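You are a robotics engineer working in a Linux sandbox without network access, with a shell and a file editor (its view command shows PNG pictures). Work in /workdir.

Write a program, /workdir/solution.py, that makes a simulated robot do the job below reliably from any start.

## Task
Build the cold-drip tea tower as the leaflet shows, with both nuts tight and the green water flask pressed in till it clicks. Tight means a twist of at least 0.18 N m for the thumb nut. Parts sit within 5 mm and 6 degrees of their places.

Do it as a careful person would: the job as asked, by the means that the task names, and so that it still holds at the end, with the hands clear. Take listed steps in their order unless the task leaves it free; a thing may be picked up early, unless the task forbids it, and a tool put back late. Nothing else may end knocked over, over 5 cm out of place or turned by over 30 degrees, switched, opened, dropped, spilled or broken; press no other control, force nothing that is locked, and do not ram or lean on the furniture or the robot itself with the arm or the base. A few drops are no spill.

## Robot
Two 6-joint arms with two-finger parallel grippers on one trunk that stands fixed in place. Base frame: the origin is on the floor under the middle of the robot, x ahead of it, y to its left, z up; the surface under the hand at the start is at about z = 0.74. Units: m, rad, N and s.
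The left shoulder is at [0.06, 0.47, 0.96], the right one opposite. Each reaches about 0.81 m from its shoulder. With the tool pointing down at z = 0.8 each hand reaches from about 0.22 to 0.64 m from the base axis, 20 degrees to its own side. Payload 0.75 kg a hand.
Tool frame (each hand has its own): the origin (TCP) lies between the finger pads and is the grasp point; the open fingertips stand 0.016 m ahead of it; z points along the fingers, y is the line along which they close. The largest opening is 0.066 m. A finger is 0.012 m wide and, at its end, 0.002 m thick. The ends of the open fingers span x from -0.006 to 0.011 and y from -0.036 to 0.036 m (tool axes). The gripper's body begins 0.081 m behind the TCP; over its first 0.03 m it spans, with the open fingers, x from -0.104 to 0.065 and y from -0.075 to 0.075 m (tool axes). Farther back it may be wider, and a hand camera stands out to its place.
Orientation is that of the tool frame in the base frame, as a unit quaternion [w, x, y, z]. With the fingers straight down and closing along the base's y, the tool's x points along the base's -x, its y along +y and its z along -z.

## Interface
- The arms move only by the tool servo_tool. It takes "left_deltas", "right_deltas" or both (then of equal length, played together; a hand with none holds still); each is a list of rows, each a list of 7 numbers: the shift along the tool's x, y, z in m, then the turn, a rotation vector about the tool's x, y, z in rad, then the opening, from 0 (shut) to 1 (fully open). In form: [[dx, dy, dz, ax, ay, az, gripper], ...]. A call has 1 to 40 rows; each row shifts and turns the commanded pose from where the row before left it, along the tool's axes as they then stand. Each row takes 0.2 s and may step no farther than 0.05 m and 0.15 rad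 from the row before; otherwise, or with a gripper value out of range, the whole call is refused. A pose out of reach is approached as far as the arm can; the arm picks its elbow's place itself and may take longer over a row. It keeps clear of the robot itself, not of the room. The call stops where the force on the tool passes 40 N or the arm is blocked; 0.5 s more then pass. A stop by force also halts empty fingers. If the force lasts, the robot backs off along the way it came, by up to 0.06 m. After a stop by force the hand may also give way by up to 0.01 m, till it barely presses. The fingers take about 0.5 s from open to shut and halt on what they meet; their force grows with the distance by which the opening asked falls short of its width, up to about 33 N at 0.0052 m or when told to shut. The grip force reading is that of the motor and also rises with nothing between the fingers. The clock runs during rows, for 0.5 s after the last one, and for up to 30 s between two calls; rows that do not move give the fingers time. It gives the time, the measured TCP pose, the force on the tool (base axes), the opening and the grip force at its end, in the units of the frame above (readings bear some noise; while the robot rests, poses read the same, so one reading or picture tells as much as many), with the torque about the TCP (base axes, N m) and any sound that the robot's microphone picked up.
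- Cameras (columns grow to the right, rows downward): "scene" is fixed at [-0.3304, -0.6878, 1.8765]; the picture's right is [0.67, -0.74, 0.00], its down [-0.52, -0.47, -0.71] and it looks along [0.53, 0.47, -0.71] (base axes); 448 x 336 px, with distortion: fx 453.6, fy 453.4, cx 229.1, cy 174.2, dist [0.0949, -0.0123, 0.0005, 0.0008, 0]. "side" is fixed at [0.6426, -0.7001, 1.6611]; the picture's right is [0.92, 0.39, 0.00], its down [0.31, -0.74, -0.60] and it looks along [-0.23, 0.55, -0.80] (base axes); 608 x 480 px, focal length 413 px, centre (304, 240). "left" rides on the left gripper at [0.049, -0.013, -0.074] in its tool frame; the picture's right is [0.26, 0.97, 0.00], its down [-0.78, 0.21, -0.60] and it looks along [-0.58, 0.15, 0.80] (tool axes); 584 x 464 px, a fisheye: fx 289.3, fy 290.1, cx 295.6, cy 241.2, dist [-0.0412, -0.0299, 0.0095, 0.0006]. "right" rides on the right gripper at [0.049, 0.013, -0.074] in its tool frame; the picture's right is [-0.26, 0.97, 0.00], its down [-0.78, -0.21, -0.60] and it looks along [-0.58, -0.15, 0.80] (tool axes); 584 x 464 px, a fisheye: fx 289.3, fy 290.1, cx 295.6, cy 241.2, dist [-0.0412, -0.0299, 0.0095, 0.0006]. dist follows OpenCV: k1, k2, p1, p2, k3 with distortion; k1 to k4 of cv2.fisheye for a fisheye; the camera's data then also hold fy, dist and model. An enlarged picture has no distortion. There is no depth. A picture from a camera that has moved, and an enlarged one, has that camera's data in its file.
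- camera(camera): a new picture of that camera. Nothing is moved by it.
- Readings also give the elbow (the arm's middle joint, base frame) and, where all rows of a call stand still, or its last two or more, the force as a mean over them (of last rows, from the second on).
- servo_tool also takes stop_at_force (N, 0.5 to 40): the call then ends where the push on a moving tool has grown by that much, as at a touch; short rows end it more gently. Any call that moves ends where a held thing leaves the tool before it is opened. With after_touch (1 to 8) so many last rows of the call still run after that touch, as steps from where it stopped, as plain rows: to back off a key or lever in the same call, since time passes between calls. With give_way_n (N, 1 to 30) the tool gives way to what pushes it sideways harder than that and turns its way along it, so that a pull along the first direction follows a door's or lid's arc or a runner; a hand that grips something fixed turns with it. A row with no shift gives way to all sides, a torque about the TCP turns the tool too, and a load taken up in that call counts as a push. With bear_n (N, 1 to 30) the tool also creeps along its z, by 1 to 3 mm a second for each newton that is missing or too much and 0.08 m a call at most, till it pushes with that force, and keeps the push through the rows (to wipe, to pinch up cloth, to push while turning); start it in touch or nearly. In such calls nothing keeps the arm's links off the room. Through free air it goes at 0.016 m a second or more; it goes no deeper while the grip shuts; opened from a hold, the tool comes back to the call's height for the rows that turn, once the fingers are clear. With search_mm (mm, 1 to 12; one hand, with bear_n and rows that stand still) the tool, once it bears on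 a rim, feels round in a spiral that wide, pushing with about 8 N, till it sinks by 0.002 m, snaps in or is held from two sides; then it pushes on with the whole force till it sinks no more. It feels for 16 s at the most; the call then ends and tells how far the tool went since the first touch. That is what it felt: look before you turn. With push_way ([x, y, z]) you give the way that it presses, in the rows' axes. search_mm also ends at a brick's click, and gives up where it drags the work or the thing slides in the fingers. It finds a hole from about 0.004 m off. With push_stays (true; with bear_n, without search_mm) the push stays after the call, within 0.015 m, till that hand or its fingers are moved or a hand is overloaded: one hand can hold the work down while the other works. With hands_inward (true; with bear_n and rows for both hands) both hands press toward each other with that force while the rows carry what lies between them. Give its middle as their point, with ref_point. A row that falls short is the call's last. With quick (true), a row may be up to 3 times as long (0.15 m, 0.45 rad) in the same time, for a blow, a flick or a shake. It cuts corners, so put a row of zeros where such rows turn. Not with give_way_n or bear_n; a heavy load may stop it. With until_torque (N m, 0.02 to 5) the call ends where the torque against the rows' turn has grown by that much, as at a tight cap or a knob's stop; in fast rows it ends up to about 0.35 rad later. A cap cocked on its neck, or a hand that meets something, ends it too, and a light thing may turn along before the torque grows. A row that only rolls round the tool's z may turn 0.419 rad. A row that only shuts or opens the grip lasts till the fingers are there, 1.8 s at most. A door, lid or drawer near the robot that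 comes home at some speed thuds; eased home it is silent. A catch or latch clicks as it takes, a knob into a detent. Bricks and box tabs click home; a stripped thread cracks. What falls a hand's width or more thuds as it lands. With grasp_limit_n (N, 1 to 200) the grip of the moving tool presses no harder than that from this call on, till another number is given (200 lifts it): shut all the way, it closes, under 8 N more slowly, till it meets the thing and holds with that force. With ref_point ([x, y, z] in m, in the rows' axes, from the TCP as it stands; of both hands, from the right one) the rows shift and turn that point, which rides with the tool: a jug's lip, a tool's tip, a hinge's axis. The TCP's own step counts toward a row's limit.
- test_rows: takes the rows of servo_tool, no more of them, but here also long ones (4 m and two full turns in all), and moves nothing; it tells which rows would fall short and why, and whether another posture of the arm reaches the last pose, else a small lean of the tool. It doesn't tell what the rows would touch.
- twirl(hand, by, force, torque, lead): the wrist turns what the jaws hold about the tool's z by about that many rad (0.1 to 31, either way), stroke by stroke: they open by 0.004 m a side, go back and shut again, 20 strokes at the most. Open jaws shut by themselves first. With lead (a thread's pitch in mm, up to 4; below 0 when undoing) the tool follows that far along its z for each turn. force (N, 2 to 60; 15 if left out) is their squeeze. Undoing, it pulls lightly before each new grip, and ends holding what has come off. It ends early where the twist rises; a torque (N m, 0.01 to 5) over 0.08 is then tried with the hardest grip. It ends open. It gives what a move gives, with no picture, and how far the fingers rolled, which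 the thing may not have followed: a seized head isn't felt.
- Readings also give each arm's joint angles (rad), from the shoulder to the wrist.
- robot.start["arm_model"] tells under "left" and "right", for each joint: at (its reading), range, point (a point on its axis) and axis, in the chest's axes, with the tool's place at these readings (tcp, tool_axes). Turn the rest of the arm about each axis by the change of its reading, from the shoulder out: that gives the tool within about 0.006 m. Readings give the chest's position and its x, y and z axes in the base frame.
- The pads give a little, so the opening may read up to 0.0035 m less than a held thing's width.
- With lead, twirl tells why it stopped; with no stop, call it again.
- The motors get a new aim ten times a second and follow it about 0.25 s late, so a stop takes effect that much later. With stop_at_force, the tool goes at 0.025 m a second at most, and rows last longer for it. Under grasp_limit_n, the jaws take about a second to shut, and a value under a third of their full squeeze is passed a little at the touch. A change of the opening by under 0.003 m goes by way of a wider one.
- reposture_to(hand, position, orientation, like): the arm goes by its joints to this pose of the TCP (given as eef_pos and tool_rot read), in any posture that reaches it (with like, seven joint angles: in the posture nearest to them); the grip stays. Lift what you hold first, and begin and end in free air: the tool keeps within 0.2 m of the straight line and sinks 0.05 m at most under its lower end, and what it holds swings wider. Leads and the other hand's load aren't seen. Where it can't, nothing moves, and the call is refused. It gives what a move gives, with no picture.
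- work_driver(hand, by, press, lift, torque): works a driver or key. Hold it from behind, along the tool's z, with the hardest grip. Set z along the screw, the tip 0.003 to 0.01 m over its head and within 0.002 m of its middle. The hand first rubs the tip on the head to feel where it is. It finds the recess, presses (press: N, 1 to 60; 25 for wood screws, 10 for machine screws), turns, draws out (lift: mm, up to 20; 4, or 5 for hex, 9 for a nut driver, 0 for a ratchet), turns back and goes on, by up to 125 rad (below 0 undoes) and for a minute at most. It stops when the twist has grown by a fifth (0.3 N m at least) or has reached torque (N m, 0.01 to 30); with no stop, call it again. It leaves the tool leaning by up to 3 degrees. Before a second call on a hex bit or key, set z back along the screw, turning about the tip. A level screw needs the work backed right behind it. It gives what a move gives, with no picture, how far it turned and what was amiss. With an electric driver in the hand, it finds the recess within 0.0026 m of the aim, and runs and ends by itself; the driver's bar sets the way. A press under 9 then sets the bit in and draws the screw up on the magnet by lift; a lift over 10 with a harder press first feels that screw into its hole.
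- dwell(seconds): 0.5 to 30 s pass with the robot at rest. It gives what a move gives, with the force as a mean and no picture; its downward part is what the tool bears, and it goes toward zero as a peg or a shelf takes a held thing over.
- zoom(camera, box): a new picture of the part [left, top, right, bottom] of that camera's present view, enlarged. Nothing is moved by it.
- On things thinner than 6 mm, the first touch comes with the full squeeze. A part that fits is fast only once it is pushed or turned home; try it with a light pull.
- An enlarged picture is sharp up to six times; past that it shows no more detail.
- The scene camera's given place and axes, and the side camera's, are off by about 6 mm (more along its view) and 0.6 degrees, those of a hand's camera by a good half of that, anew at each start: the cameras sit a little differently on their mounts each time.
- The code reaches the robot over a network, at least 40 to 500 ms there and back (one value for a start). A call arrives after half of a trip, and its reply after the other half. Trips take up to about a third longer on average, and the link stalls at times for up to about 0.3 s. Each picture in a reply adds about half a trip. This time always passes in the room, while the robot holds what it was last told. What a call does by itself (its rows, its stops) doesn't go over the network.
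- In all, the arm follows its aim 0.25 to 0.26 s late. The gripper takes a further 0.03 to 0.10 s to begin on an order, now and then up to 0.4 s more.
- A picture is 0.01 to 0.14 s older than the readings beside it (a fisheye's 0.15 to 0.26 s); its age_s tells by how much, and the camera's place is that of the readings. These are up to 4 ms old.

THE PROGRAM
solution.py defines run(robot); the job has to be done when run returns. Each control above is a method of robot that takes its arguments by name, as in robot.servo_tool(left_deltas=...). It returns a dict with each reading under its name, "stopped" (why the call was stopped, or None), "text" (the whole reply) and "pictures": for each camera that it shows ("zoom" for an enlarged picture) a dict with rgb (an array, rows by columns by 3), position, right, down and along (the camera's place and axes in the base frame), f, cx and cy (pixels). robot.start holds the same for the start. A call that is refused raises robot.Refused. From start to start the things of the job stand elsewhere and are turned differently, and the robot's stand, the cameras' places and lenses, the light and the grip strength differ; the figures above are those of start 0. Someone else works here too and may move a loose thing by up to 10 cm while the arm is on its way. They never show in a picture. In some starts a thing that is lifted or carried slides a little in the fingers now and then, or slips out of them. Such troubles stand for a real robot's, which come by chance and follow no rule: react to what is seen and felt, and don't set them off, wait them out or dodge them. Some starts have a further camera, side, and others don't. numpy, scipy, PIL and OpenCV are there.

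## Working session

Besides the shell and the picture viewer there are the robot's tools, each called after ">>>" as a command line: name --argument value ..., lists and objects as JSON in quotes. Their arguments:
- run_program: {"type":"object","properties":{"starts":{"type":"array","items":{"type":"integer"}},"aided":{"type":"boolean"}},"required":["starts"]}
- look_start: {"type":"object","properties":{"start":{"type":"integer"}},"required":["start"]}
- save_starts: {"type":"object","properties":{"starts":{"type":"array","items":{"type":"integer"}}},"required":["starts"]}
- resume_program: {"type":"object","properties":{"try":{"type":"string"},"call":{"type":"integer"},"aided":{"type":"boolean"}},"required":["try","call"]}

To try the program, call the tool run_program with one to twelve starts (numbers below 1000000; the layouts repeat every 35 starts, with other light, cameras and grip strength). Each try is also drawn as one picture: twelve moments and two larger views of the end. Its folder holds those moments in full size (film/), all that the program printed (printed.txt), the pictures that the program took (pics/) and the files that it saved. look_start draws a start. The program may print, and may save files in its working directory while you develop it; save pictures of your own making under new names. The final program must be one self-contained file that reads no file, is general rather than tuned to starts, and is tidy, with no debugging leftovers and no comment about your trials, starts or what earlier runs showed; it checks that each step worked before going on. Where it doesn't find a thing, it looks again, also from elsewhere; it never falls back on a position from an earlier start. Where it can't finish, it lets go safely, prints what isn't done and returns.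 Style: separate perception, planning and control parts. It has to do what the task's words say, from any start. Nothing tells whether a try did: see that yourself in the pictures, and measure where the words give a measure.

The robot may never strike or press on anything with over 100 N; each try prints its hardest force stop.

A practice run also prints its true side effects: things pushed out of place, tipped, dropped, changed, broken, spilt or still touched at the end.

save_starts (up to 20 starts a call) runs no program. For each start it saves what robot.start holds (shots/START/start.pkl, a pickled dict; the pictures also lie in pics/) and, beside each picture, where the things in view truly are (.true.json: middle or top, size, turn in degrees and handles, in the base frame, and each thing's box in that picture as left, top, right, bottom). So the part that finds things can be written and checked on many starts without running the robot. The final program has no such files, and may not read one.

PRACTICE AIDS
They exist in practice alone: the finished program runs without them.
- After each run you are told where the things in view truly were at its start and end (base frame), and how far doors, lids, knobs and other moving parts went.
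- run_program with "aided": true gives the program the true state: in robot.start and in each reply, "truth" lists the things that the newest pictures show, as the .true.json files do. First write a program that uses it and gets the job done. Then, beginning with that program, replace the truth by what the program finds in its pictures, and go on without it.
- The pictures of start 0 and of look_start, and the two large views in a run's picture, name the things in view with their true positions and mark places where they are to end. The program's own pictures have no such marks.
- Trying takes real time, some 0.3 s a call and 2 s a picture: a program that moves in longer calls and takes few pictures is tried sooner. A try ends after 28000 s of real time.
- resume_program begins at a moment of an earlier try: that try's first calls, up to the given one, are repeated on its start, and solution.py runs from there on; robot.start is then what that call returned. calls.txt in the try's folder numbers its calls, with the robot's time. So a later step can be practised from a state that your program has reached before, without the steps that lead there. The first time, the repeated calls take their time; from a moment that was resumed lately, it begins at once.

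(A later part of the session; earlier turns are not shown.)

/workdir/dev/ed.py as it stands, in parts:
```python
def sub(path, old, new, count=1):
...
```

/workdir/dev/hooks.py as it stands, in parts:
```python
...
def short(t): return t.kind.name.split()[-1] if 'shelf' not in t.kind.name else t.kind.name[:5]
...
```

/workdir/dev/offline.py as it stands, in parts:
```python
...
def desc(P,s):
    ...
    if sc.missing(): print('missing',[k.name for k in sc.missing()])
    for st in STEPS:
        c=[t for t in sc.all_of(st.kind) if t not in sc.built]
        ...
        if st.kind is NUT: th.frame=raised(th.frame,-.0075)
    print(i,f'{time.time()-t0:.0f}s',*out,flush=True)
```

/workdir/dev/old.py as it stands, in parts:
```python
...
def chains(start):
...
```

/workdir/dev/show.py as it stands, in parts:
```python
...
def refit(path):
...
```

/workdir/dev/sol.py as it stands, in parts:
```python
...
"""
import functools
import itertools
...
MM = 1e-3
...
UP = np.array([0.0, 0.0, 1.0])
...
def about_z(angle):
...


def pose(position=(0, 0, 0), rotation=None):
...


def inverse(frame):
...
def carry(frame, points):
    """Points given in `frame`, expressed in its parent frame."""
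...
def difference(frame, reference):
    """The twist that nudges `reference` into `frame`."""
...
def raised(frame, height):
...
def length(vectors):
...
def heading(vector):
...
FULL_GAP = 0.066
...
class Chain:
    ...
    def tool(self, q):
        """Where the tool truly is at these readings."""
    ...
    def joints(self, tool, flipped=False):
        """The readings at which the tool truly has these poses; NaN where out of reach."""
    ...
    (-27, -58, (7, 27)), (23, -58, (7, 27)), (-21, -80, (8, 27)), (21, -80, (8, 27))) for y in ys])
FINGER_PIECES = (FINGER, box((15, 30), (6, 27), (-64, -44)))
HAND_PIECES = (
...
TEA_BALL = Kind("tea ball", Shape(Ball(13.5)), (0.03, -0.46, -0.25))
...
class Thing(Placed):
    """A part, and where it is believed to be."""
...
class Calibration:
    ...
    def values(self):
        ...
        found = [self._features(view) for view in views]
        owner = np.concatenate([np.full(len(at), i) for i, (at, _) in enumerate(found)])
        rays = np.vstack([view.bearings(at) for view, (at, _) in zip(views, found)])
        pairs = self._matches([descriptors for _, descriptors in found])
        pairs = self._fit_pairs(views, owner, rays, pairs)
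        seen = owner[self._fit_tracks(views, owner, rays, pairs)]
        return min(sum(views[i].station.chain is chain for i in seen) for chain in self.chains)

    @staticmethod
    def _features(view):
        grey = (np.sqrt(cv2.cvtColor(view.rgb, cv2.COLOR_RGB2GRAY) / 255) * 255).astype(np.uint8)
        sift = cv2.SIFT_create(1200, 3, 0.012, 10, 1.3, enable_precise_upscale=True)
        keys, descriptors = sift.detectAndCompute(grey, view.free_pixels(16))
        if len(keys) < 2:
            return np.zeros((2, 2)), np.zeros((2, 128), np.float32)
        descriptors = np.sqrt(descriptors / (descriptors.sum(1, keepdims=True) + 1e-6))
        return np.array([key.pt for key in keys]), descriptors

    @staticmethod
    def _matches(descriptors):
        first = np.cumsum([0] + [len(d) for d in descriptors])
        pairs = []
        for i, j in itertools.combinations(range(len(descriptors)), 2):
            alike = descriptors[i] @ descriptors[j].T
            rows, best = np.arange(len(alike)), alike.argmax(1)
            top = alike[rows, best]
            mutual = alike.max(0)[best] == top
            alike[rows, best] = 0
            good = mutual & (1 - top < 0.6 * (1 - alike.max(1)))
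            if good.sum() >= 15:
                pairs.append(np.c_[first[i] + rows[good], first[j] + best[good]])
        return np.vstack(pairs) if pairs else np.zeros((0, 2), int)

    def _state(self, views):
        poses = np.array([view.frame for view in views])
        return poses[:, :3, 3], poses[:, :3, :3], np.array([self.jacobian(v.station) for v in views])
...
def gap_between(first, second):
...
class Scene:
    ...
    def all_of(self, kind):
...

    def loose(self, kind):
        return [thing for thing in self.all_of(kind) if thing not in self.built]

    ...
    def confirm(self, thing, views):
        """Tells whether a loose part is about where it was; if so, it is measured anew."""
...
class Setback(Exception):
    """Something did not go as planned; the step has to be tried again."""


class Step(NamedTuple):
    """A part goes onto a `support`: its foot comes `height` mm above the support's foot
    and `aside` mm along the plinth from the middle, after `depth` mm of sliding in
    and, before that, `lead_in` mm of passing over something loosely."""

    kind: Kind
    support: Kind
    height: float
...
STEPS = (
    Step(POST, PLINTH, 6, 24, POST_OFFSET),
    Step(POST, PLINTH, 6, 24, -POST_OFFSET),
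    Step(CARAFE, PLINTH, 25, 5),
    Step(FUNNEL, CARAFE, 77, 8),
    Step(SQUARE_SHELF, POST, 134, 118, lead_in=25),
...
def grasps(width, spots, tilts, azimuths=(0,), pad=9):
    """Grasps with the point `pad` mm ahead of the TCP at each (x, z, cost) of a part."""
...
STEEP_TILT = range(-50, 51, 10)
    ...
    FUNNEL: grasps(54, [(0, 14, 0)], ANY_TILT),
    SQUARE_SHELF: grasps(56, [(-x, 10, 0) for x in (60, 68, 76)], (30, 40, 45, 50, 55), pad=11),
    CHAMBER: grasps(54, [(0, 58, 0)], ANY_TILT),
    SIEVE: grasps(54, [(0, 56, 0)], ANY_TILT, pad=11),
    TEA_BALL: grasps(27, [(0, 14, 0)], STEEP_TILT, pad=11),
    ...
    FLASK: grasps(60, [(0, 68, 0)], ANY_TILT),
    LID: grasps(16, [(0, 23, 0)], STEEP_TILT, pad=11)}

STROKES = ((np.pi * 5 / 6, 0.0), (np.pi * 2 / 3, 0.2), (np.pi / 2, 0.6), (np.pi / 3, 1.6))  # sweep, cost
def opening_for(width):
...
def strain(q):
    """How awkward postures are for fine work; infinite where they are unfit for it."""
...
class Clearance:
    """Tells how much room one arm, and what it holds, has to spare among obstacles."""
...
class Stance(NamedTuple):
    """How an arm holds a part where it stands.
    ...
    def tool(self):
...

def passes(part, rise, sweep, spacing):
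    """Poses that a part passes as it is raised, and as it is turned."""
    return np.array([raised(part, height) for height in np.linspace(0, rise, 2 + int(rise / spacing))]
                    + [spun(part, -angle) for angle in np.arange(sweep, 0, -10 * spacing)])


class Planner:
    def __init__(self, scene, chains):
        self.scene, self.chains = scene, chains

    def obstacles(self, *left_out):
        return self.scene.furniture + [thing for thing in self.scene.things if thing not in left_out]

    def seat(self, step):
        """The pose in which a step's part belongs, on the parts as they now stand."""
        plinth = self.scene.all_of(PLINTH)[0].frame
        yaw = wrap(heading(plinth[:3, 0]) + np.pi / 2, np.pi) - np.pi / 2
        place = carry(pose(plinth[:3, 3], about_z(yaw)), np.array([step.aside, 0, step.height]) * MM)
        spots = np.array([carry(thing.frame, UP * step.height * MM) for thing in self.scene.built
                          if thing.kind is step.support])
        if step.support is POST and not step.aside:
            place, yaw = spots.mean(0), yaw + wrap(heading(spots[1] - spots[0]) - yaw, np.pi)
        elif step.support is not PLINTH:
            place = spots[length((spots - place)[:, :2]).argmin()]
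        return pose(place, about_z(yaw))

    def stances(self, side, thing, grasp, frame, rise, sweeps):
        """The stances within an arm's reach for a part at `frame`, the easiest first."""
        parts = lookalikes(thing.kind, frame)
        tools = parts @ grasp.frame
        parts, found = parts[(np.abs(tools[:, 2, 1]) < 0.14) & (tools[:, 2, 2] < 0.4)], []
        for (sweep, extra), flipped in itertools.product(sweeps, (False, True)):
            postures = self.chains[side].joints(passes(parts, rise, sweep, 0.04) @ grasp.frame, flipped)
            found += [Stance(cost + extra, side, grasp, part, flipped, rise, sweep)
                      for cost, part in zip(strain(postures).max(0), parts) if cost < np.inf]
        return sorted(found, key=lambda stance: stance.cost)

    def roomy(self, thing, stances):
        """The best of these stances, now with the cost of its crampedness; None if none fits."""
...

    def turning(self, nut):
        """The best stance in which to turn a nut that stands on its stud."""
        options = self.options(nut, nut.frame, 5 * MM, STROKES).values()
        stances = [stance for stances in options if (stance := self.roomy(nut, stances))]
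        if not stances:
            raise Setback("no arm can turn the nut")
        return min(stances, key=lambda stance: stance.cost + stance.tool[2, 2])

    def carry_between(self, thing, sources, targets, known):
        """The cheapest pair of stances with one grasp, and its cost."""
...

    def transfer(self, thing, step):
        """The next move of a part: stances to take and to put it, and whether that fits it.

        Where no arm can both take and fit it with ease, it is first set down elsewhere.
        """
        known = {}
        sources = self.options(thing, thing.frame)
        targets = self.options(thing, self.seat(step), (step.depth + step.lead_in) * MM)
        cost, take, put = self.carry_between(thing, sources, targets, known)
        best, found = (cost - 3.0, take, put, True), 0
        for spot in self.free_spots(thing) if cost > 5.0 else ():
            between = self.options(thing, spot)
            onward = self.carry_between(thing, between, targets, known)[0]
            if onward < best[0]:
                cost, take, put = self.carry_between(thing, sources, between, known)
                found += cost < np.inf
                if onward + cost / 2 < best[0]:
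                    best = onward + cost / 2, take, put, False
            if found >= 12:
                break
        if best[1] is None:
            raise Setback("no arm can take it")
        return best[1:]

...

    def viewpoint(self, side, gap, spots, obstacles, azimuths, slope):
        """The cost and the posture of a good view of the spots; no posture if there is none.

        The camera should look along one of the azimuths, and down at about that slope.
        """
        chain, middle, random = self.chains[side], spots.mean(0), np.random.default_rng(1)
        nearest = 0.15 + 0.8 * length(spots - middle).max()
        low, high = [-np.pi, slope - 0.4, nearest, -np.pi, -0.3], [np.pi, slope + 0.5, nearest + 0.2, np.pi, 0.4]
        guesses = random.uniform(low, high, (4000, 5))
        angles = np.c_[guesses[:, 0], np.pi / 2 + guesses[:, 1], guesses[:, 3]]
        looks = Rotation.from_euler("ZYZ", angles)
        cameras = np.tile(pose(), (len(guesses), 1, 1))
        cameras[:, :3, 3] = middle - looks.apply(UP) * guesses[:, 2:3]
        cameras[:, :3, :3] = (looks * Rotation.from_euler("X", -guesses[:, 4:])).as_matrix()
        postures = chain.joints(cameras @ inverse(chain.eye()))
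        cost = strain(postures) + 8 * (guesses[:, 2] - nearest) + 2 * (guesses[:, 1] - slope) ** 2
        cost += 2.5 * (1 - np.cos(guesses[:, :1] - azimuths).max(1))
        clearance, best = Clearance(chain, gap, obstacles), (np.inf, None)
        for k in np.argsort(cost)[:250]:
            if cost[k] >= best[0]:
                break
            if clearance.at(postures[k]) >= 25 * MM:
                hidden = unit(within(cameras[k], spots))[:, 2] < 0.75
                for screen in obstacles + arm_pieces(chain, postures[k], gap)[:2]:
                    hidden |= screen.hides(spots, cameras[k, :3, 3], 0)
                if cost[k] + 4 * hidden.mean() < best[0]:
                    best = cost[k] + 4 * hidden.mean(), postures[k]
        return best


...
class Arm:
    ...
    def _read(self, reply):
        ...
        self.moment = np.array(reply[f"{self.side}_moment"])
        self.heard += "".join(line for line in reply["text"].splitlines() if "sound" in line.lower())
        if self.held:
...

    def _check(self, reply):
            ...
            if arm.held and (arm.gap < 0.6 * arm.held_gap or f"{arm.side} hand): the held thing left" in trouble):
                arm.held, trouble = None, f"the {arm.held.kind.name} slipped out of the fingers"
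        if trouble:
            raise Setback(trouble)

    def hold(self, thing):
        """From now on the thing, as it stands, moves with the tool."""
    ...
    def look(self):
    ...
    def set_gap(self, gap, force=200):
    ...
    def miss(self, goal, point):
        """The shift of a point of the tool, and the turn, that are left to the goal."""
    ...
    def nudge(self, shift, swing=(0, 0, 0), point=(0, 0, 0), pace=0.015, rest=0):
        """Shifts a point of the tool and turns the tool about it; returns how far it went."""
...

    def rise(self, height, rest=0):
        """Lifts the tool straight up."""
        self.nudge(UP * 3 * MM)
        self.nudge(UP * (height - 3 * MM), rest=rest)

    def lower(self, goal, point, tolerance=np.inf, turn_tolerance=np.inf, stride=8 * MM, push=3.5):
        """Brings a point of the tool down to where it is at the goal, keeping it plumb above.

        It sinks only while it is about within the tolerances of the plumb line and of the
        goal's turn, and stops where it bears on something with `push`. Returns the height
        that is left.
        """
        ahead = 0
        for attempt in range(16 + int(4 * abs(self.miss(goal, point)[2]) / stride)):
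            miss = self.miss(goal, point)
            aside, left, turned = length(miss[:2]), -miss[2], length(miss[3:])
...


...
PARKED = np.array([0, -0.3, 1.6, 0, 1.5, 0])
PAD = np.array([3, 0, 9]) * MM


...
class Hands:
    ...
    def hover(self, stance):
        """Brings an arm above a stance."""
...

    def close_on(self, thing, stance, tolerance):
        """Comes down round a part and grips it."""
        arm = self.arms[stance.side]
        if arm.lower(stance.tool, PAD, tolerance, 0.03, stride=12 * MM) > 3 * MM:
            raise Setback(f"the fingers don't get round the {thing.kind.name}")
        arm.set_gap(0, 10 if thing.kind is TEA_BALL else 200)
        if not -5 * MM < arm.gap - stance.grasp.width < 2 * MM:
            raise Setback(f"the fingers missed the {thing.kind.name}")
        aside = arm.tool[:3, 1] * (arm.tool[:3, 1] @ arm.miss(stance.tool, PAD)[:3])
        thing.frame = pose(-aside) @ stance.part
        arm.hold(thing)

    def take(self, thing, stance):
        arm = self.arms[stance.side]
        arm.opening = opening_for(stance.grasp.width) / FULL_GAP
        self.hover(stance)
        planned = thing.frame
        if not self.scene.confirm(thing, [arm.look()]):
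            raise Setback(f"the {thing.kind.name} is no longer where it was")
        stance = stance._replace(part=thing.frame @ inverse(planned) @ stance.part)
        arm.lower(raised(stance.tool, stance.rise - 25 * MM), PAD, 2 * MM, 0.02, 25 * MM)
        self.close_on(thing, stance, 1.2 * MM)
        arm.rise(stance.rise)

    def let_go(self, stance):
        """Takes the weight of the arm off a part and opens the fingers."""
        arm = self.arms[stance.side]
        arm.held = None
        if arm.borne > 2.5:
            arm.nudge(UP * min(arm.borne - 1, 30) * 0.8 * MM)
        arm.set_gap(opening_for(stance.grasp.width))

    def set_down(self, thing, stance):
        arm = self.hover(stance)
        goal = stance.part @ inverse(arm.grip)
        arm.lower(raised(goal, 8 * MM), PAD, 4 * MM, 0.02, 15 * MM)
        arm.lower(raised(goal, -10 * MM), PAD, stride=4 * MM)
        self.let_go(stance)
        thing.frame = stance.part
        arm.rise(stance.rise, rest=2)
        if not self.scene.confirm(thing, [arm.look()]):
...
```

View /tmp/a.png

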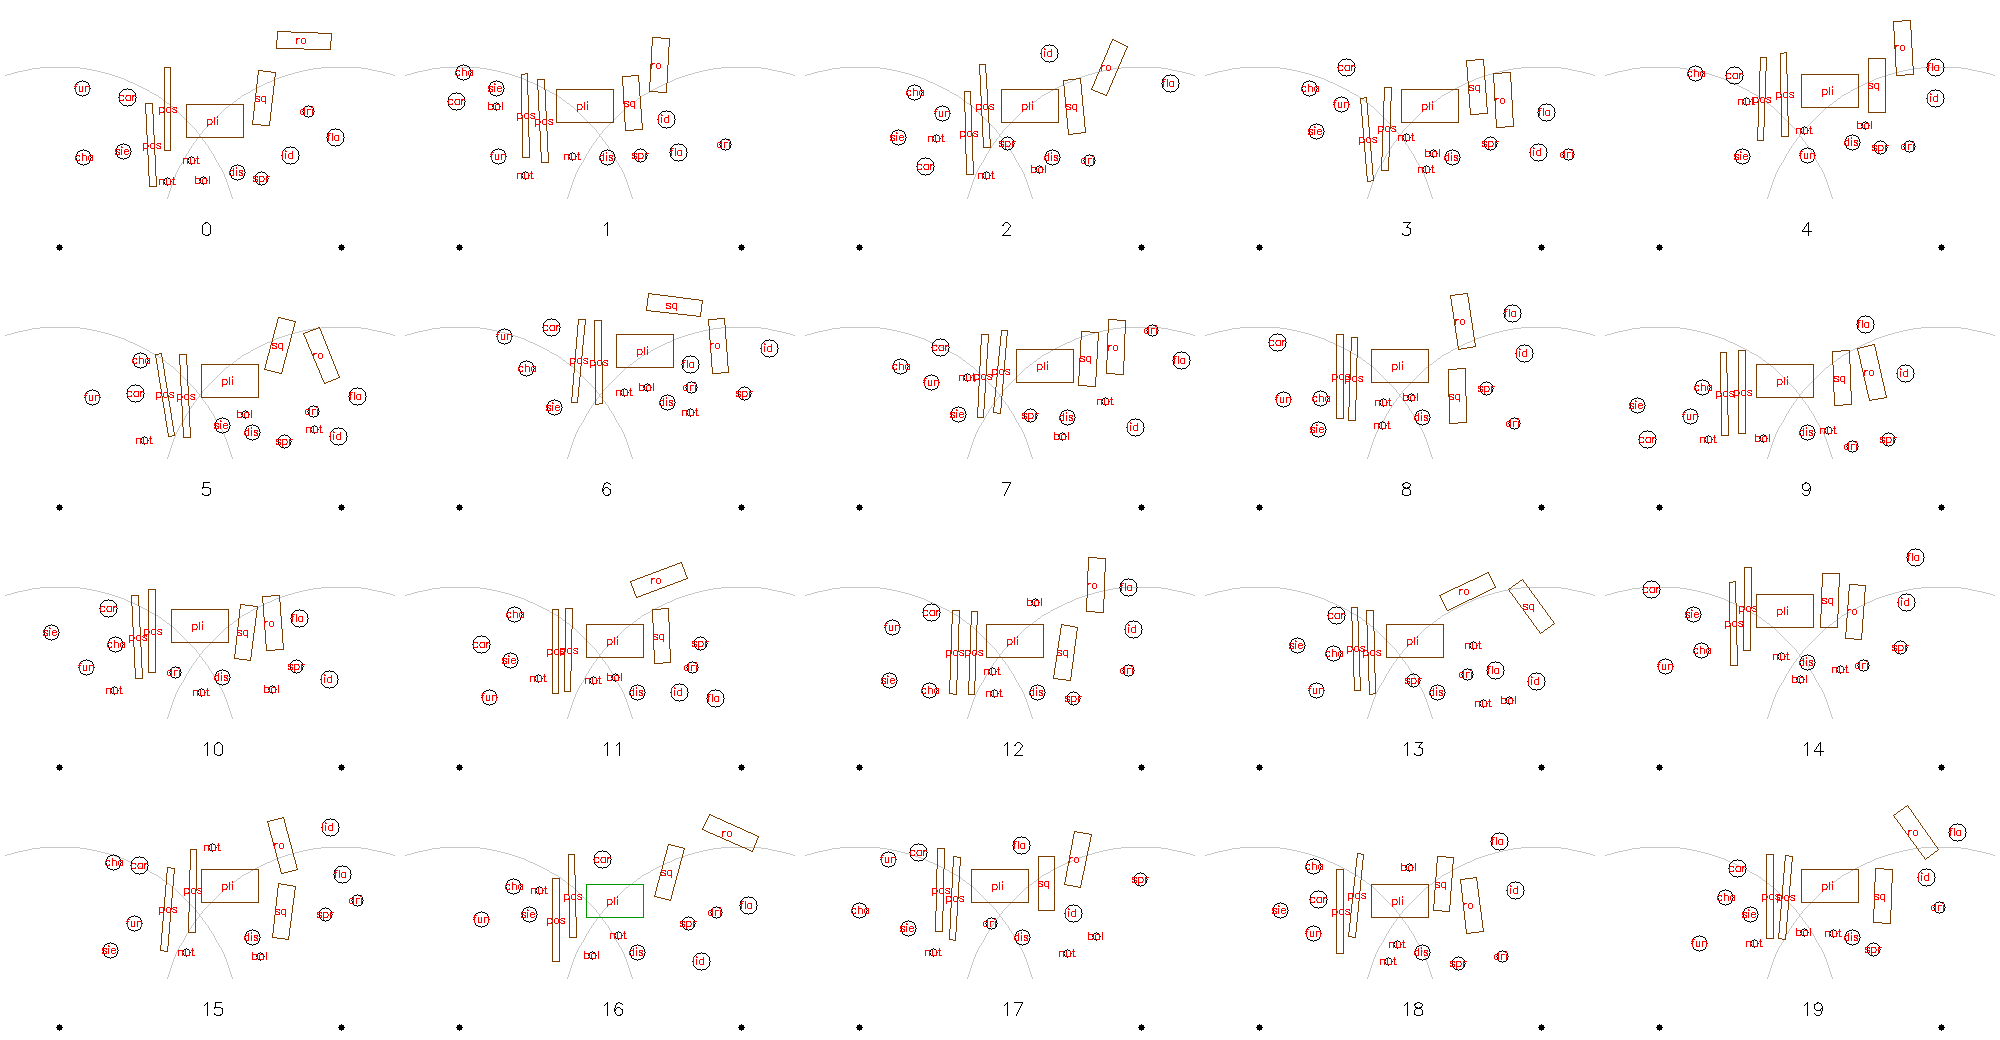

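```bash
cd /workdir; cat > /tmp/e.py <<'EOF'
from ed import *
sub('10','import functools','import collections\nimport copy\nimport functools')
sub('50','''has to be tried again."""
''','''has to be tried again."""


class Lost(Setback):
    """A part has slipped from the fingers or isn't where it was; it has to be looked for."""

    def __init__(self, thing, how):
        super().__init__(f"the {thing.kind.name} {how}")
        self.thing = thing
''')
sub('50','''LID: grasps(16, [(0, 23, 0)], STEEP_TILT, pad=11)}
''','''LID: grasps(16, [(0, 23, 0)], (*STEEP_TILT, 55, 60, 65), pad=11)}
HOOKS = grasps(0, [(0, 0, 0)], (-45, -35, 35, 45), range(0, 360, 15), pad=16)
''')
sub('50','''def passes(part''','''class Move(NamedTuple):
    """A part is fitted, set down elsewhere or towed, from one stance to the other."""

    cost: float
    how: str
    thing: Thing
    take: Stance
    put: Stance


def cheapest(choices):
    return min(filter(None, choices), key=lambda choice: choice.cost, default=None)


def towed(frame, hook, way, count):
    """The poses of a flat part as its point `hook` is drawn along the table, `way` at a time."""
    frames = [frame]
    for _ in range(count):
        lever = frame[:3, :3] @ hook
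        axes = about_z(np.cross(lever, way)[2] / (0.08 ** 2 + lever @ lever)) @ frame[:3, :3]
        frames.append(frame := pose(carry(frame, hook) + way - axes @ hook, axes))
    return frames


def passes(part''')
between('50','class Planner:','    def seat(','''class Planner:
    def __init__(self, scene, chains):
        self.scene, self.chains = scene, chains
        self.failures = collections.Counter()

    def obstacles(self, *left_out):
        return self.scene.furniture + [thing for thing in self.scene.things if thing not in left_out]

    def shun(self, stance):
        """Makes a way of holding a part that has failed less welcome."""
        self.failures[stance.side, id(stance.grasp)] += 1

    def supposing(self, gone=(), steps=()):
        """A planner for the scene without some things, and with some more steps done."""
        other = copy.copy(self)
        other.scene = scene = copy.copy(self.scene)
        scene.things, scene.built = [thing for thing in scene.things if thing not in gone], dict(scene.built)
        for step in steps:
            scene.things.append(Thing(step.kind, other.seat(step)))
            scene.built[scene.things[-1]] = scene.things[-1].frame
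        return other

''')
sub('50','Stance(cost + extra, side, grasp, part, flipped, rise, sweep)','Stance(cost + extra + self.failures[side, id(grasp)], side, grasp, part, flipped, rise, sweep)')
between('50','    @staticmethod\n    def rise_over','    def turning','''    @staticmethod
    def rise_over(thing, grasp, frame, depth):
        """How far the hand must rise to have its fingertips above a part, or the part out."""
        top = carry(frame, thing.solid.skin)[:, 2].max()
        sunk = max(top - carry(frame @ grasp.frame, PAD)[2], 0)
        if not depth:
            return sunk + 40 * MM
        return max(depth, sunk * (thing.kind is not POST)) + 25 * MM

    def options(self, thing, frame, depth=0.0, sweeps=((0.0, 0.0),)):
        """For each arm and grasp, the stances in reach for a part that is `depth` deep in at `frame`."""
        return {(side, k): self.stances(side, thing, grasp, frame, self.rise_over(thing, grasp, frame, depth), sweeps)
                for side in self.chains for k, grasp in enumerate(GRASPS[thing.kind])}

    def can_take(self, thing, frame, limit=np.inf):
        """Whether there is a stance, cheaper than the limit, for a part at `frame`."""
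        stances = (self.roomy(thing, stances) for stances in self.options(thing, frame).values())
        return any(stance and stance.cost < limit for stance in stances)

''')
between('50','    def transfer(','    def viewpoint','''    def next_move(self, step):
        """A move that brings one of the step's parts on its way, or takes another out of its way."""
        things = self.scene.loose(step.kind)
        if move := cheapest(self.transfer(thing, step) for thing in things) or self.tow(things[0]):
            return move
        others = [other for other in self.scene.loose(*GRASPS) if other is not things[0]]
        for other in sorted(others, key=lambda other: gap_between(things[0], other))[:4]:
            without = self.supposing(gone=[other])
            if (without.transfer(things[0], step) or without.tow(things[0])) and (move := self.aside(other)):
                return move
        raise Setback(f"no arm can bring the {step.kind.name}")

    def hemmed_in(self):
        """The loose parts that the growing tower will make hard to reach."""
        loose, steps = self.scene.loose(*GRASPS), STEPS[len(self.scene.built) - 1:]
        now = self.supposing(loose)
        for index, step in enumerate(steps):
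            later = self.supposing(loose, steps[:index])
            for thing in self.scene.loose(step.kind):
                if not later.can_take(thing, thing.frame, 2.0) and now.can_take(thing, thing.frame, 2.0):
                    yield thing

    def transfer(self, thing, step):
        """The move that fits a part; None if there is none.

        Where no arm can both take and fit it with ease, it is first set down elsewhere.
        """
        seat, depth, known = self.seat(step), (step.depth + step.lead_in) * MM, {}
        at_seat = length((thing.frame - seat)[:2, 3]) < 15 * MM
        sources = self.options(thing, thing.frame, depth * at_seat)
        targets = self.options(thing, seat, depth)
        cost, take, put = self.carry_between(thing, sources, targets, known)
        best, found = Move(cost - 3.0, "fit", thing, take, put), 0
        for spot in self.free_spots(thing) if cost > 5.0 and self.can_take(thing, thing.frame) else ():
            between = self.options(thing, spot)
            onward = min(self.carry_between(thing, between, targets, known)[0], 20 + 100 * abs(spot[1, 3]))
            if onward < best.cost:
                cost, take, put = self.carry_between(thing, sources, between, known)
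                found += onward + cost < 20
                best = cheapest([best, Move(onward + cost / 2, "set down", thing, take, put)])
            if found >= 12:
                break
        return best if best.take else None

    def aside(self, thing):
        """A move that sets a part down in a roomy place, in easy reach; None if there is none."""
        sources, known, obstacles = self.options(thing, thing.frame), {}, self.obstacles(thing)

        def crowding(frame):
            gaps = [gap_between(Thing(thing.kind, frame), other) - 0.08 * (other in self.scene.built)
                    for other in obstacles + [thing]]
            return np.exp(-np.array(gaps) / 0.04).sum() + 0.5 * (abs(frame[1, 3]) < 0.2)

        spots = sorted(self.free_spots(thing, 0.6), key=crowding)[:12]
        pairs = [(crowding(spot), *self.carry_between(thing, sources, self.options(thing, spot), known))
                 for spot in spots]
        return cheapest(Move(3 * crowded + cost, "set down", thing, take, put)
                        for crowded, cost, take, put in pairs if take)

    def tow(self, thing):
        """A move that draws a shelf into reach by one of its holes; None if there is none."""
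        wrists = np.array([carry(grasp.frame, -UP * HAND_LENGTH) for grasp in GRASPS[thing.kind]])
        shoulders = [chain.shoulder for chain in self.chains.values()]

        def stretch_to(frame):
            return cdist(carry(frame, np.vstack([wrists, wrists * [-1, 1, 1]])), shoulders).min()

        def room_at(frame):
            return min(gap_between(Thing(thing.kind, frame), other) for other in self.obstacles(thing))

        ends, least = [], min(12 * MM, room_at(thing.frame))
        for hole, azimuth in itertools.product(thing.solid.holes, np.radians(range(90, 271, 15))):
            hook = np.r_[hole.centre, 8 * MM if hole.half[0] > 10 * MM else 11 * MM]
            for count, frame in enumerate(towed(thing.frame, hook, about_z(azimuth)[:, 0] * 10 * MM, 24)):
                if room_at(frame) < least:
                    break
                if count % 2 and stretch_to(frame) < stretch_to(thing.frame) - 20 * MM:
                    ends.append((40 * max(stretch_to(frame), 0.52) + count / 20 + 3 * MM / hole.half[0],
                                 carry(thing.frame, hook), carry(frame, hook), frame))
        for cost, start, end, frame in sorted(ends, key=lambda end: end[0]):
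            if take := self.hooking(thing, start, end):
                grasp = take.grasp._replace(frame=inverse(frame) @ pose(end) @ take.grasp.frame)
                return Move(cost, "tow", thing, take, take._replace(part=frame, grasp=grasp))
        return None

    def hooking(self, thing, start, end):
        """A stance in which the shut fingers can go from one point to another; None if there is none."""
        track = np.array([pose(point + UP * up) for point in np.linspace(start, end, 6) for up in (0, 40 * MM)])
        for side, chain in self.chains.items():
            choices = [(strain(postures).max() + self.failures[side, id(hook)], hook, flipped, postures)
                       for hook in HOOKS for flipped in (False, True)
                       for postures in [chain.joints(track @ hook.frame, flipped)]]
            clearance = Clearance(chain, 0, self.obstacles(thing))
            for cost, hook, flipped, postures in sorted(choices, key=lambda choice: choice[0]):
                if cost < np.inf and all(clearance.at(q) > 2.5 * MM for q in postures):
                    return Stance(cost, side, hook, track[0], flipped, 40 * MM, 0.0)
        return None

    def free_spots(self, thing, width=0.3):
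        """Poses on the table, clear of everything, where a part may be set down for a while."""
        kind, random = thing.kind, np.random.default_rng(0)
        guesses = random.uniform([0.27, -width, -np.pi], [0.52, width, np.pi], (900 if kind.period else 150, 3))
        obstacles, count = self.obstacles(thing), 0
        for x, y, yaw in guesses[np.argsort(length(np.abs(guesses[:, :2]) - [0.35, width - 0.3]))]:
            spot = Thing(kind, pose((x, y, TABLE_Z), about_z(yaw)) @ kind.rest)
            if (count < 150 and carry(spot.frame, kind.shape.skin)[:, 0].min() > 0.25
                    and all(gap_between(spot, other) > 20 * MM for other in obstacles)):
                count += 1
                yield spot.frame

''')
sub('65','PAD = np.array([3, 0, 9]) * MM\n','')
sub('20','FINGER_PIECES =','PAD = np.array([3, 0, 9]) * MM\nFINGER_PIECES =')
sub('40','''    def loose(self, kind):
        return [thing for thing in self.all_of(kind) if thing not in self.built]''','''    def loose(self, *kinds):
        return [thing for thing in self.things if thing.kind in kinds and thing not in self.built]''')
between('dev/offline.py',"    for st in STEPS:","    print(i,","""    def show(m): return f'[{m.how[0] if m.how!="fit" else ""} {m.thing.kind.name[-4:] if m.how!="fit" else ""} {m.take.side[0]} {desc(P,m.take)}>{desc(P,m.put)}{(m.put.part[:2,3]*100).astype(int) if m.how!="fit" else ""}]'.replace('[  ','[')
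    for t in list(dict.fromkeys(P.hemmed_in())):
        m=P.aside(t);out.append('EARLY'+(show(m) if m else t.kind.name+'FAIL'))
        if m: t.frame=m.put.part
    for st in STEPS:
        if not sc.loose(st.kind): sc.things+=[Thing(st.kind,pose([.4,-.6,.74]))]
        s=st.kind.name.split()[-1][:4]+':';th=sc.loose(st.kind)[0]
        for k in range(5):
            try: m=P.next_move(st)
            except Setback as e: s+='FAIL';break
            s+=show(m);th=m.thing;th.frame=m.put.part
            if m.how=='fit': break
        else: s+='LOOP'
        th.frame=P.seat(st);sc.built[th]=th.frame
        if k or 'FAIL' in s or m.cost>-.3: out.append(s)
        if st.kind is TEA_BALL: th.frame=raised(th.frame,-.049)
        if st.kind is NUT: th.frame=raised(th.frame,-.0075)
""")
EOF
./p /tmp/e.py; (./p dev/offline.py 0 6 11 13 & sleep 2; ./p dev/offline.py 16 14 17 18; wait) 
```

```text
0 14s shel:[t helf r 0.9 t35>0.9 t35[ 69 -33]][r 1.5 t40>0.3 t40]
16 17s EARLYsquare-holed shelfFAIL shel:[t helf r 0.4 t-45>0.4 t-45[ 54 -23]][r 1.4 t50>0.5 t50] shel:[t helf r 0.6 t35>0.6 t35[ 64 -40]][r 1.2 t40>0.3 t40]
6 42s post:[s post l 0.9 t10>0.7 t10[30 10]][r 0.9 t20>0.4 t-70] post:[s post l 1.5 t30>1.1 t30[39 10]][r 0.9 t20>0.4 t-70] cara:[s rafe l 0.5 t30>0.3 t30[29 -2]][r 0.2 t-60>0.5 t-60] funn:[s nnel l 0.6 t10>0.4 t10[29 -2]][r 0.8 t50>0.6 t50] shel:[t helf r 1.4 t35>1.4 t35[ 70 -20]][s helf r 1.4 t30>0.9 t30[35  4]][r 1.2 t50>0.4 t50] cham:[s mber l 0.1 t10>0.1 t10[29 -2]][r 0.2 t-50>0.5 t-50]
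11 13s shel:[t helf r 1.0 t35>1.0 t35[ 53 -28]][r 1.0 t-40>0.5 t-40]
14 59s post:[s post l 0.6 t0>0.6 t0[33 15]][r 0.9 t20>0.7 t-70] post:[l 1.3 t-10>0.7 t80F] shel:[s helf r 1.0 t30>1.0 t30[31 16]][l 1.1 t55F>0.7 t55] spre:[s ader r 0.2 t0>0.2 t0[29 -2]][l 0.8 t50>0.7 t50] shel:[s helf r 0.8 t10>0.6 t10[29  4]][l 1.2 t50F>1.1 t50] drip:[s pper r 0.1 t0>0.1 t0[29  0]][l 0.5 t50>0.8 t50] lid:[s  lid r 0.2 t10>0.2 t10[31  4]][l 0.5 t60F>0.4 t60]
13 15s shel:[t helf r 0.5 t35>0.5 t35[ 55 -31]][r 0.9 t-40>0.5 t-40]
17 23s EARLY[s lask r 1.4 t-50>0.1 t-50[ 41 -59]] drip:[s pper l 0.2 t10>0.3 t10[31  1]][l 0.6 t60>0.7 t60]
18 12s EARLY[s ball r 1.2 t40>0.7 t40[ 41 -59]] shel:[t helf r 0.4 t-45>0.4 t-45[ 50 -15]][r 1.2 t55F>0.4 t55]
```

```bash
cd /workdir; cat > /tmp/e.py <<'EOF'
from ed import *
sub('50','''(30, 40, 45, 50, 55), pad=11),
''','''(30, 40, 45, 50, 55), pad=11)
    + grasps(56, [(-x, 10, 1.5 + x / 60) for x in (0, 40)], STEEP_TILT, pad=11),
''')
sub('50','self.free_spots(thing, 0.6)','self.free_spots(thing, 0.5)')
sub('50','''        for hole, azimuth in itertools.product(thing.solid.holes, np.radians(range(90, 271, 15))):''','''        homeward = heading(min(shoulders - thing.middle, key=length))
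        for hole, azimuth in itertools.product(thing.solid.holes, homeward + np.radians(range(-50, 51, 10))):''')

# ---- control
sub('60','''        self.heard += "".join(line for line in reply["text"].splitlines() if "sound" in line.lower())''',
'''        self.heard += "".join(line for line in reply["text"].splitlines() if line.startswith("heard"))''')
sub('60','''                arm.held, trouble = None, f"the {arm.held.kind.name} slipped out of the fingers"
''','''                lost, arm.held = arm.held, None
                raise Lost(lost, "slipped out of the fingers")
''')
between('60','    def rise(self','    def lower(','''    def rise(self, height, rest=0):
        """Lifts the tool straight up, by that much even if it was pressing on something."""
        top = self.tool[2, 3] + height
        self.nudge(UP * 3 * MM)
        for _ in range(3):
            if top - self.tool[2, 3] > 4 * MM:
                self.nudge(UP * (top - self.tool[2, 3]), rest=rest)

    def unload(self):
        """Takes the weight of the arm off what it bears on."""
        for least in (2.5, 5, 5):
            if self.borne > least:
                self.nudge(UP * min(self.borne - 1, 30) * 0.8 * MM)

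''')

# ---- hands
between('65','    def close_on',None,'''    def close_on(self, thing, stance, tolerance):
        """Comes down round a part and grips it."""
        arm = self.arms[stance.side]
        if arm.lower(stance.tool, PAD, tolerance, 0.03, stride=12 * MM) > 3 * MM:
            raise Setback(f"the fingers don't get round the {thing.kind.name}")
        arm.set_gap(0, 10 if thing.kind is TEA_BALL else 200)
        if not -5 * MM < arm.gap - stance.grasp.width < 2 * MM:
            raise Setback(f"the fingers missed the {thing.kind.name}")
        aside = arm.tool[:3, 1] * (arm.tool[:3, 1] @ arm.miss(stance.tool, PAD)[:3])
        thing.frame = pose(-aside) @ stance.part
        arm.hold(thing)

    def find_below(self, thing, stance):
        """Goes above a part and looks at it; returns the stance for the part as it lies."""
        arm, planned = self.hover(stance), thing.frame
        if not self.scene.confirm(thing, [arm.look()]):
            raise Lost(thing, "is no longer where it was")
        if length(difference(thing.frame, planned)[3:]) > 0.25:
            raise Lost(thing, "is not turned as it was")
        return stance._replace(part=thing.frame @ inverse(planned) @ stance.part)

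    def take(self, thing, stance):
        arm, stance = self.arms[stance.side], self.find_below(thing, stance)
        arm.opening = opening_for(stance.grasp.width) / FULL_GAP
        arm.lower(raised(stance.tool, stance.rise - 25 * MM), PAD, 2 * MM, 0.02, 25 * MM)
        self.close_on(thing, stance, 1.2 * MM)
        arm.rise(stance.rise)

    def let_go(self, stance):
        arm = self.arms[stance.side]
        arm.unload()
        arm.held = None
        arm.set_gap(opening_for(stance.grasp.width))

    def leave(self, thing, stance):
        """Rises from a part on the table and sees that it lies as it should."""
        arm, thing.frame = self.arms[stance.side], stance.part
        arm.rise(stance.rise, rest=2)
        if not self.scene.confirm(thing, [arm.look()]):
            raise Lost(thing, "isn't where it was left")

    def set_down(self, thing, stance):
        arm = self.hover(stance)
        self.scene.track(thing, [arm.look()], arm.tool @ pose(PAD))
        arm.hold(thing)
        goal = stance.part @ inverse(arm.grip)
        arm.lower(raised(goal, 8 * MM), PAD, 4 * MM, 0.02, 15 * MM)
        arm.lower(raised(goal, -10 * MM), PAD, stride=4 * MM)
        self.let_go(stance)
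        self.leave(thing, stance)

    def tow(self, thing, start, end):
        """Puts the shut fingertips into a hole of a shelf and draws it along the table."""
        arm, tip = self.arms[start.side], PAD + UP * 7 * MM
        way = (end.tool - start.tool)[:3, 3]
        start = self.find_below(thing, start)
        arm.set_gap(0, 10)
        arm.lower(raised(start.tool, 10 * MM), tip, 0.8 * MM, 0.02, 15 * MM)
        arm.lower(start.tool, tip, stride=3 * MM)
        arm.unload()
        for share in np.linspace(0, 1, 2 + int(length(way) / (10 * MM)))[1:]:
            arm.nudge(arm.miss(pose(share * way) @ start.tool, tip)[:3] + UP * max(arm.borne - 3, 0) * MM, point=tip)
        arm.rise(20 * MM)
        arm.opening = 1.0
        self.leave(thing, end)

    def back_off(self, stance):
        """Opens an empty hand and lifts it from wherever it is, as far as it reaches."""
        arm = self.arms[stance.side]
        if stance.grasp.width:
            arm.set_gap(max(opening_for(stance.grasp.width), arm.gap))
        heights = [height for height in np.linspace(stance.rise, 0, 5)
                   if strain(arm.chain.joints(raised(arm.tool, height), arm.q[4] < 0)) < np.inf]
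        if heights:
            arm.rise(heights[0])
        arm.set_gap(FULL_GAP)
''')
EOF
./p /tmp/e.py; (./p dev/offline.py 0 6 11 13 & sleep 2; ./p dev/offline.py 16 17 18; wait); cat > /tmp/s5.py <<'EOF'
from hooks import *
import show,glob
for r,c in [(17,385),(17,393),(17,438),(17,446),(17,519),(17,527),(17,575),(17,583),(23,1012),(23,1020),(23,1367),(23,1375),(23,1415)]:
    d,job,views,th,s,_=show.refit(glob.glob(f'runs/0{r}_start12/m/{c:04d}*')[0])
    st=min((x for x in STEPS if x.kind is th.kind),key=lambda x:length(job.planner.seat(x)[:3,3]-th.frame[:3,3]))
    print(c,short(th),round(s,2),difference(th.frame,job.planner.seat(st))[:3]*1e3,th.frame[:2,2]*1e3)
EOF
./p /tmp/s5.py
```

```text
0 12s shel:[t helf r 0.9 t35>0.9 t35[ 69 -32]][r 1.6 t50>0.2 t50]
16 19s shel:[s helf r 0.7 t10>0.6 t10[ 48 -24]][r 1.1 t45>0.4 t45] shel:[t helf r 0.6 t35>0.6 t35[ 65 -39]][r 1.2 t40>0.3 t40]
17 19s EARLY[s lask r 1.4 t-50>0.1 t-50[ 41 -49]] drip:[s pper l 0.2 t10>0.3 t10[31  1]][l 0.6 t60>0.7 t60]
6 32s post:[s post l 0.9 t10>0.7 t10[30 10]][r 0.9 t20>0.4 t-70] post:[s post l 1.5 t30>1.1 t30[39 10]][r 0.9 t20>0.4 t-70] cara:[s rafe l 0.5 t30>0.3 t30[29 -2]][r 0.2 t-60>0.5 t-60] funn:[s nnel l 0.6 t10>0.4 t10[29 -2]][r 0.8 t50>0.6 t50] shel:[t helf r 0.8 t35>0.8 t35[ 70 -24]][r 1.5 t50>0.4 t50] cham:[s mber l 0.1 t10>0.1 t10[29 -2]][r 0.2 t-50>0.5 t-50]
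11 10s shel:[t helf r 1.0 t35>1.0 t35[ 52 -26]][r 0.9 t-40>0.5 t-40]
18 25s EARLY[s ball r 1.2 t40>0.7 t40[ 41 -49]] shel:[t helf r 0.4 t-45>0.4 t-45[ 50 -15]][r 1.2 t55F>0.4 t55]
13 12s shel:[t helf r 0.5 t35>0.5 t35[ 56 -32]][r 1.1 t40>0.3 t40]
385 chamber 0.9 [-0.1  0.7  0.5] [-0.4  1.6]
393 chamber 0.8 [0.7 0.2 0.5] [-5.   2.4]
438 sieve 0.86 [ 0.5 -0.2  0.4] [-3.3 -0.5]
446 sieve 0.83 [1.2 0.4 0.3] [-6.2 -8.9]
519 spreader 0.92 [1.9 0.  1.1] [-23.5 -43.2]
527 spreader 0.89 [-0.  -0.1  0.1] [4.  5.3]
575 round 0.79 [-0.8 -0.2 -0.3] [-17.6  -2.4]
583 round 0.76 [-1.1 -0.3  0.1] [23.3 -2.8]
1012 nut 0.86 [-0.1  0.3  0.4] [-8.6  9.7]
1020 nut 0.89 [0.2 0.4 0.3] [-6. -5.]
1367 dripper 0.9 [-0.1  0.1  1.1] [-16.3 -19.7]
1375 dripper 0.83 [-0.3 -0.6  0.4] [1.6 3. ]
1415 flask 0.84 [ 0.2 -0.1 -0.6] [-20.2 -20.9]
```

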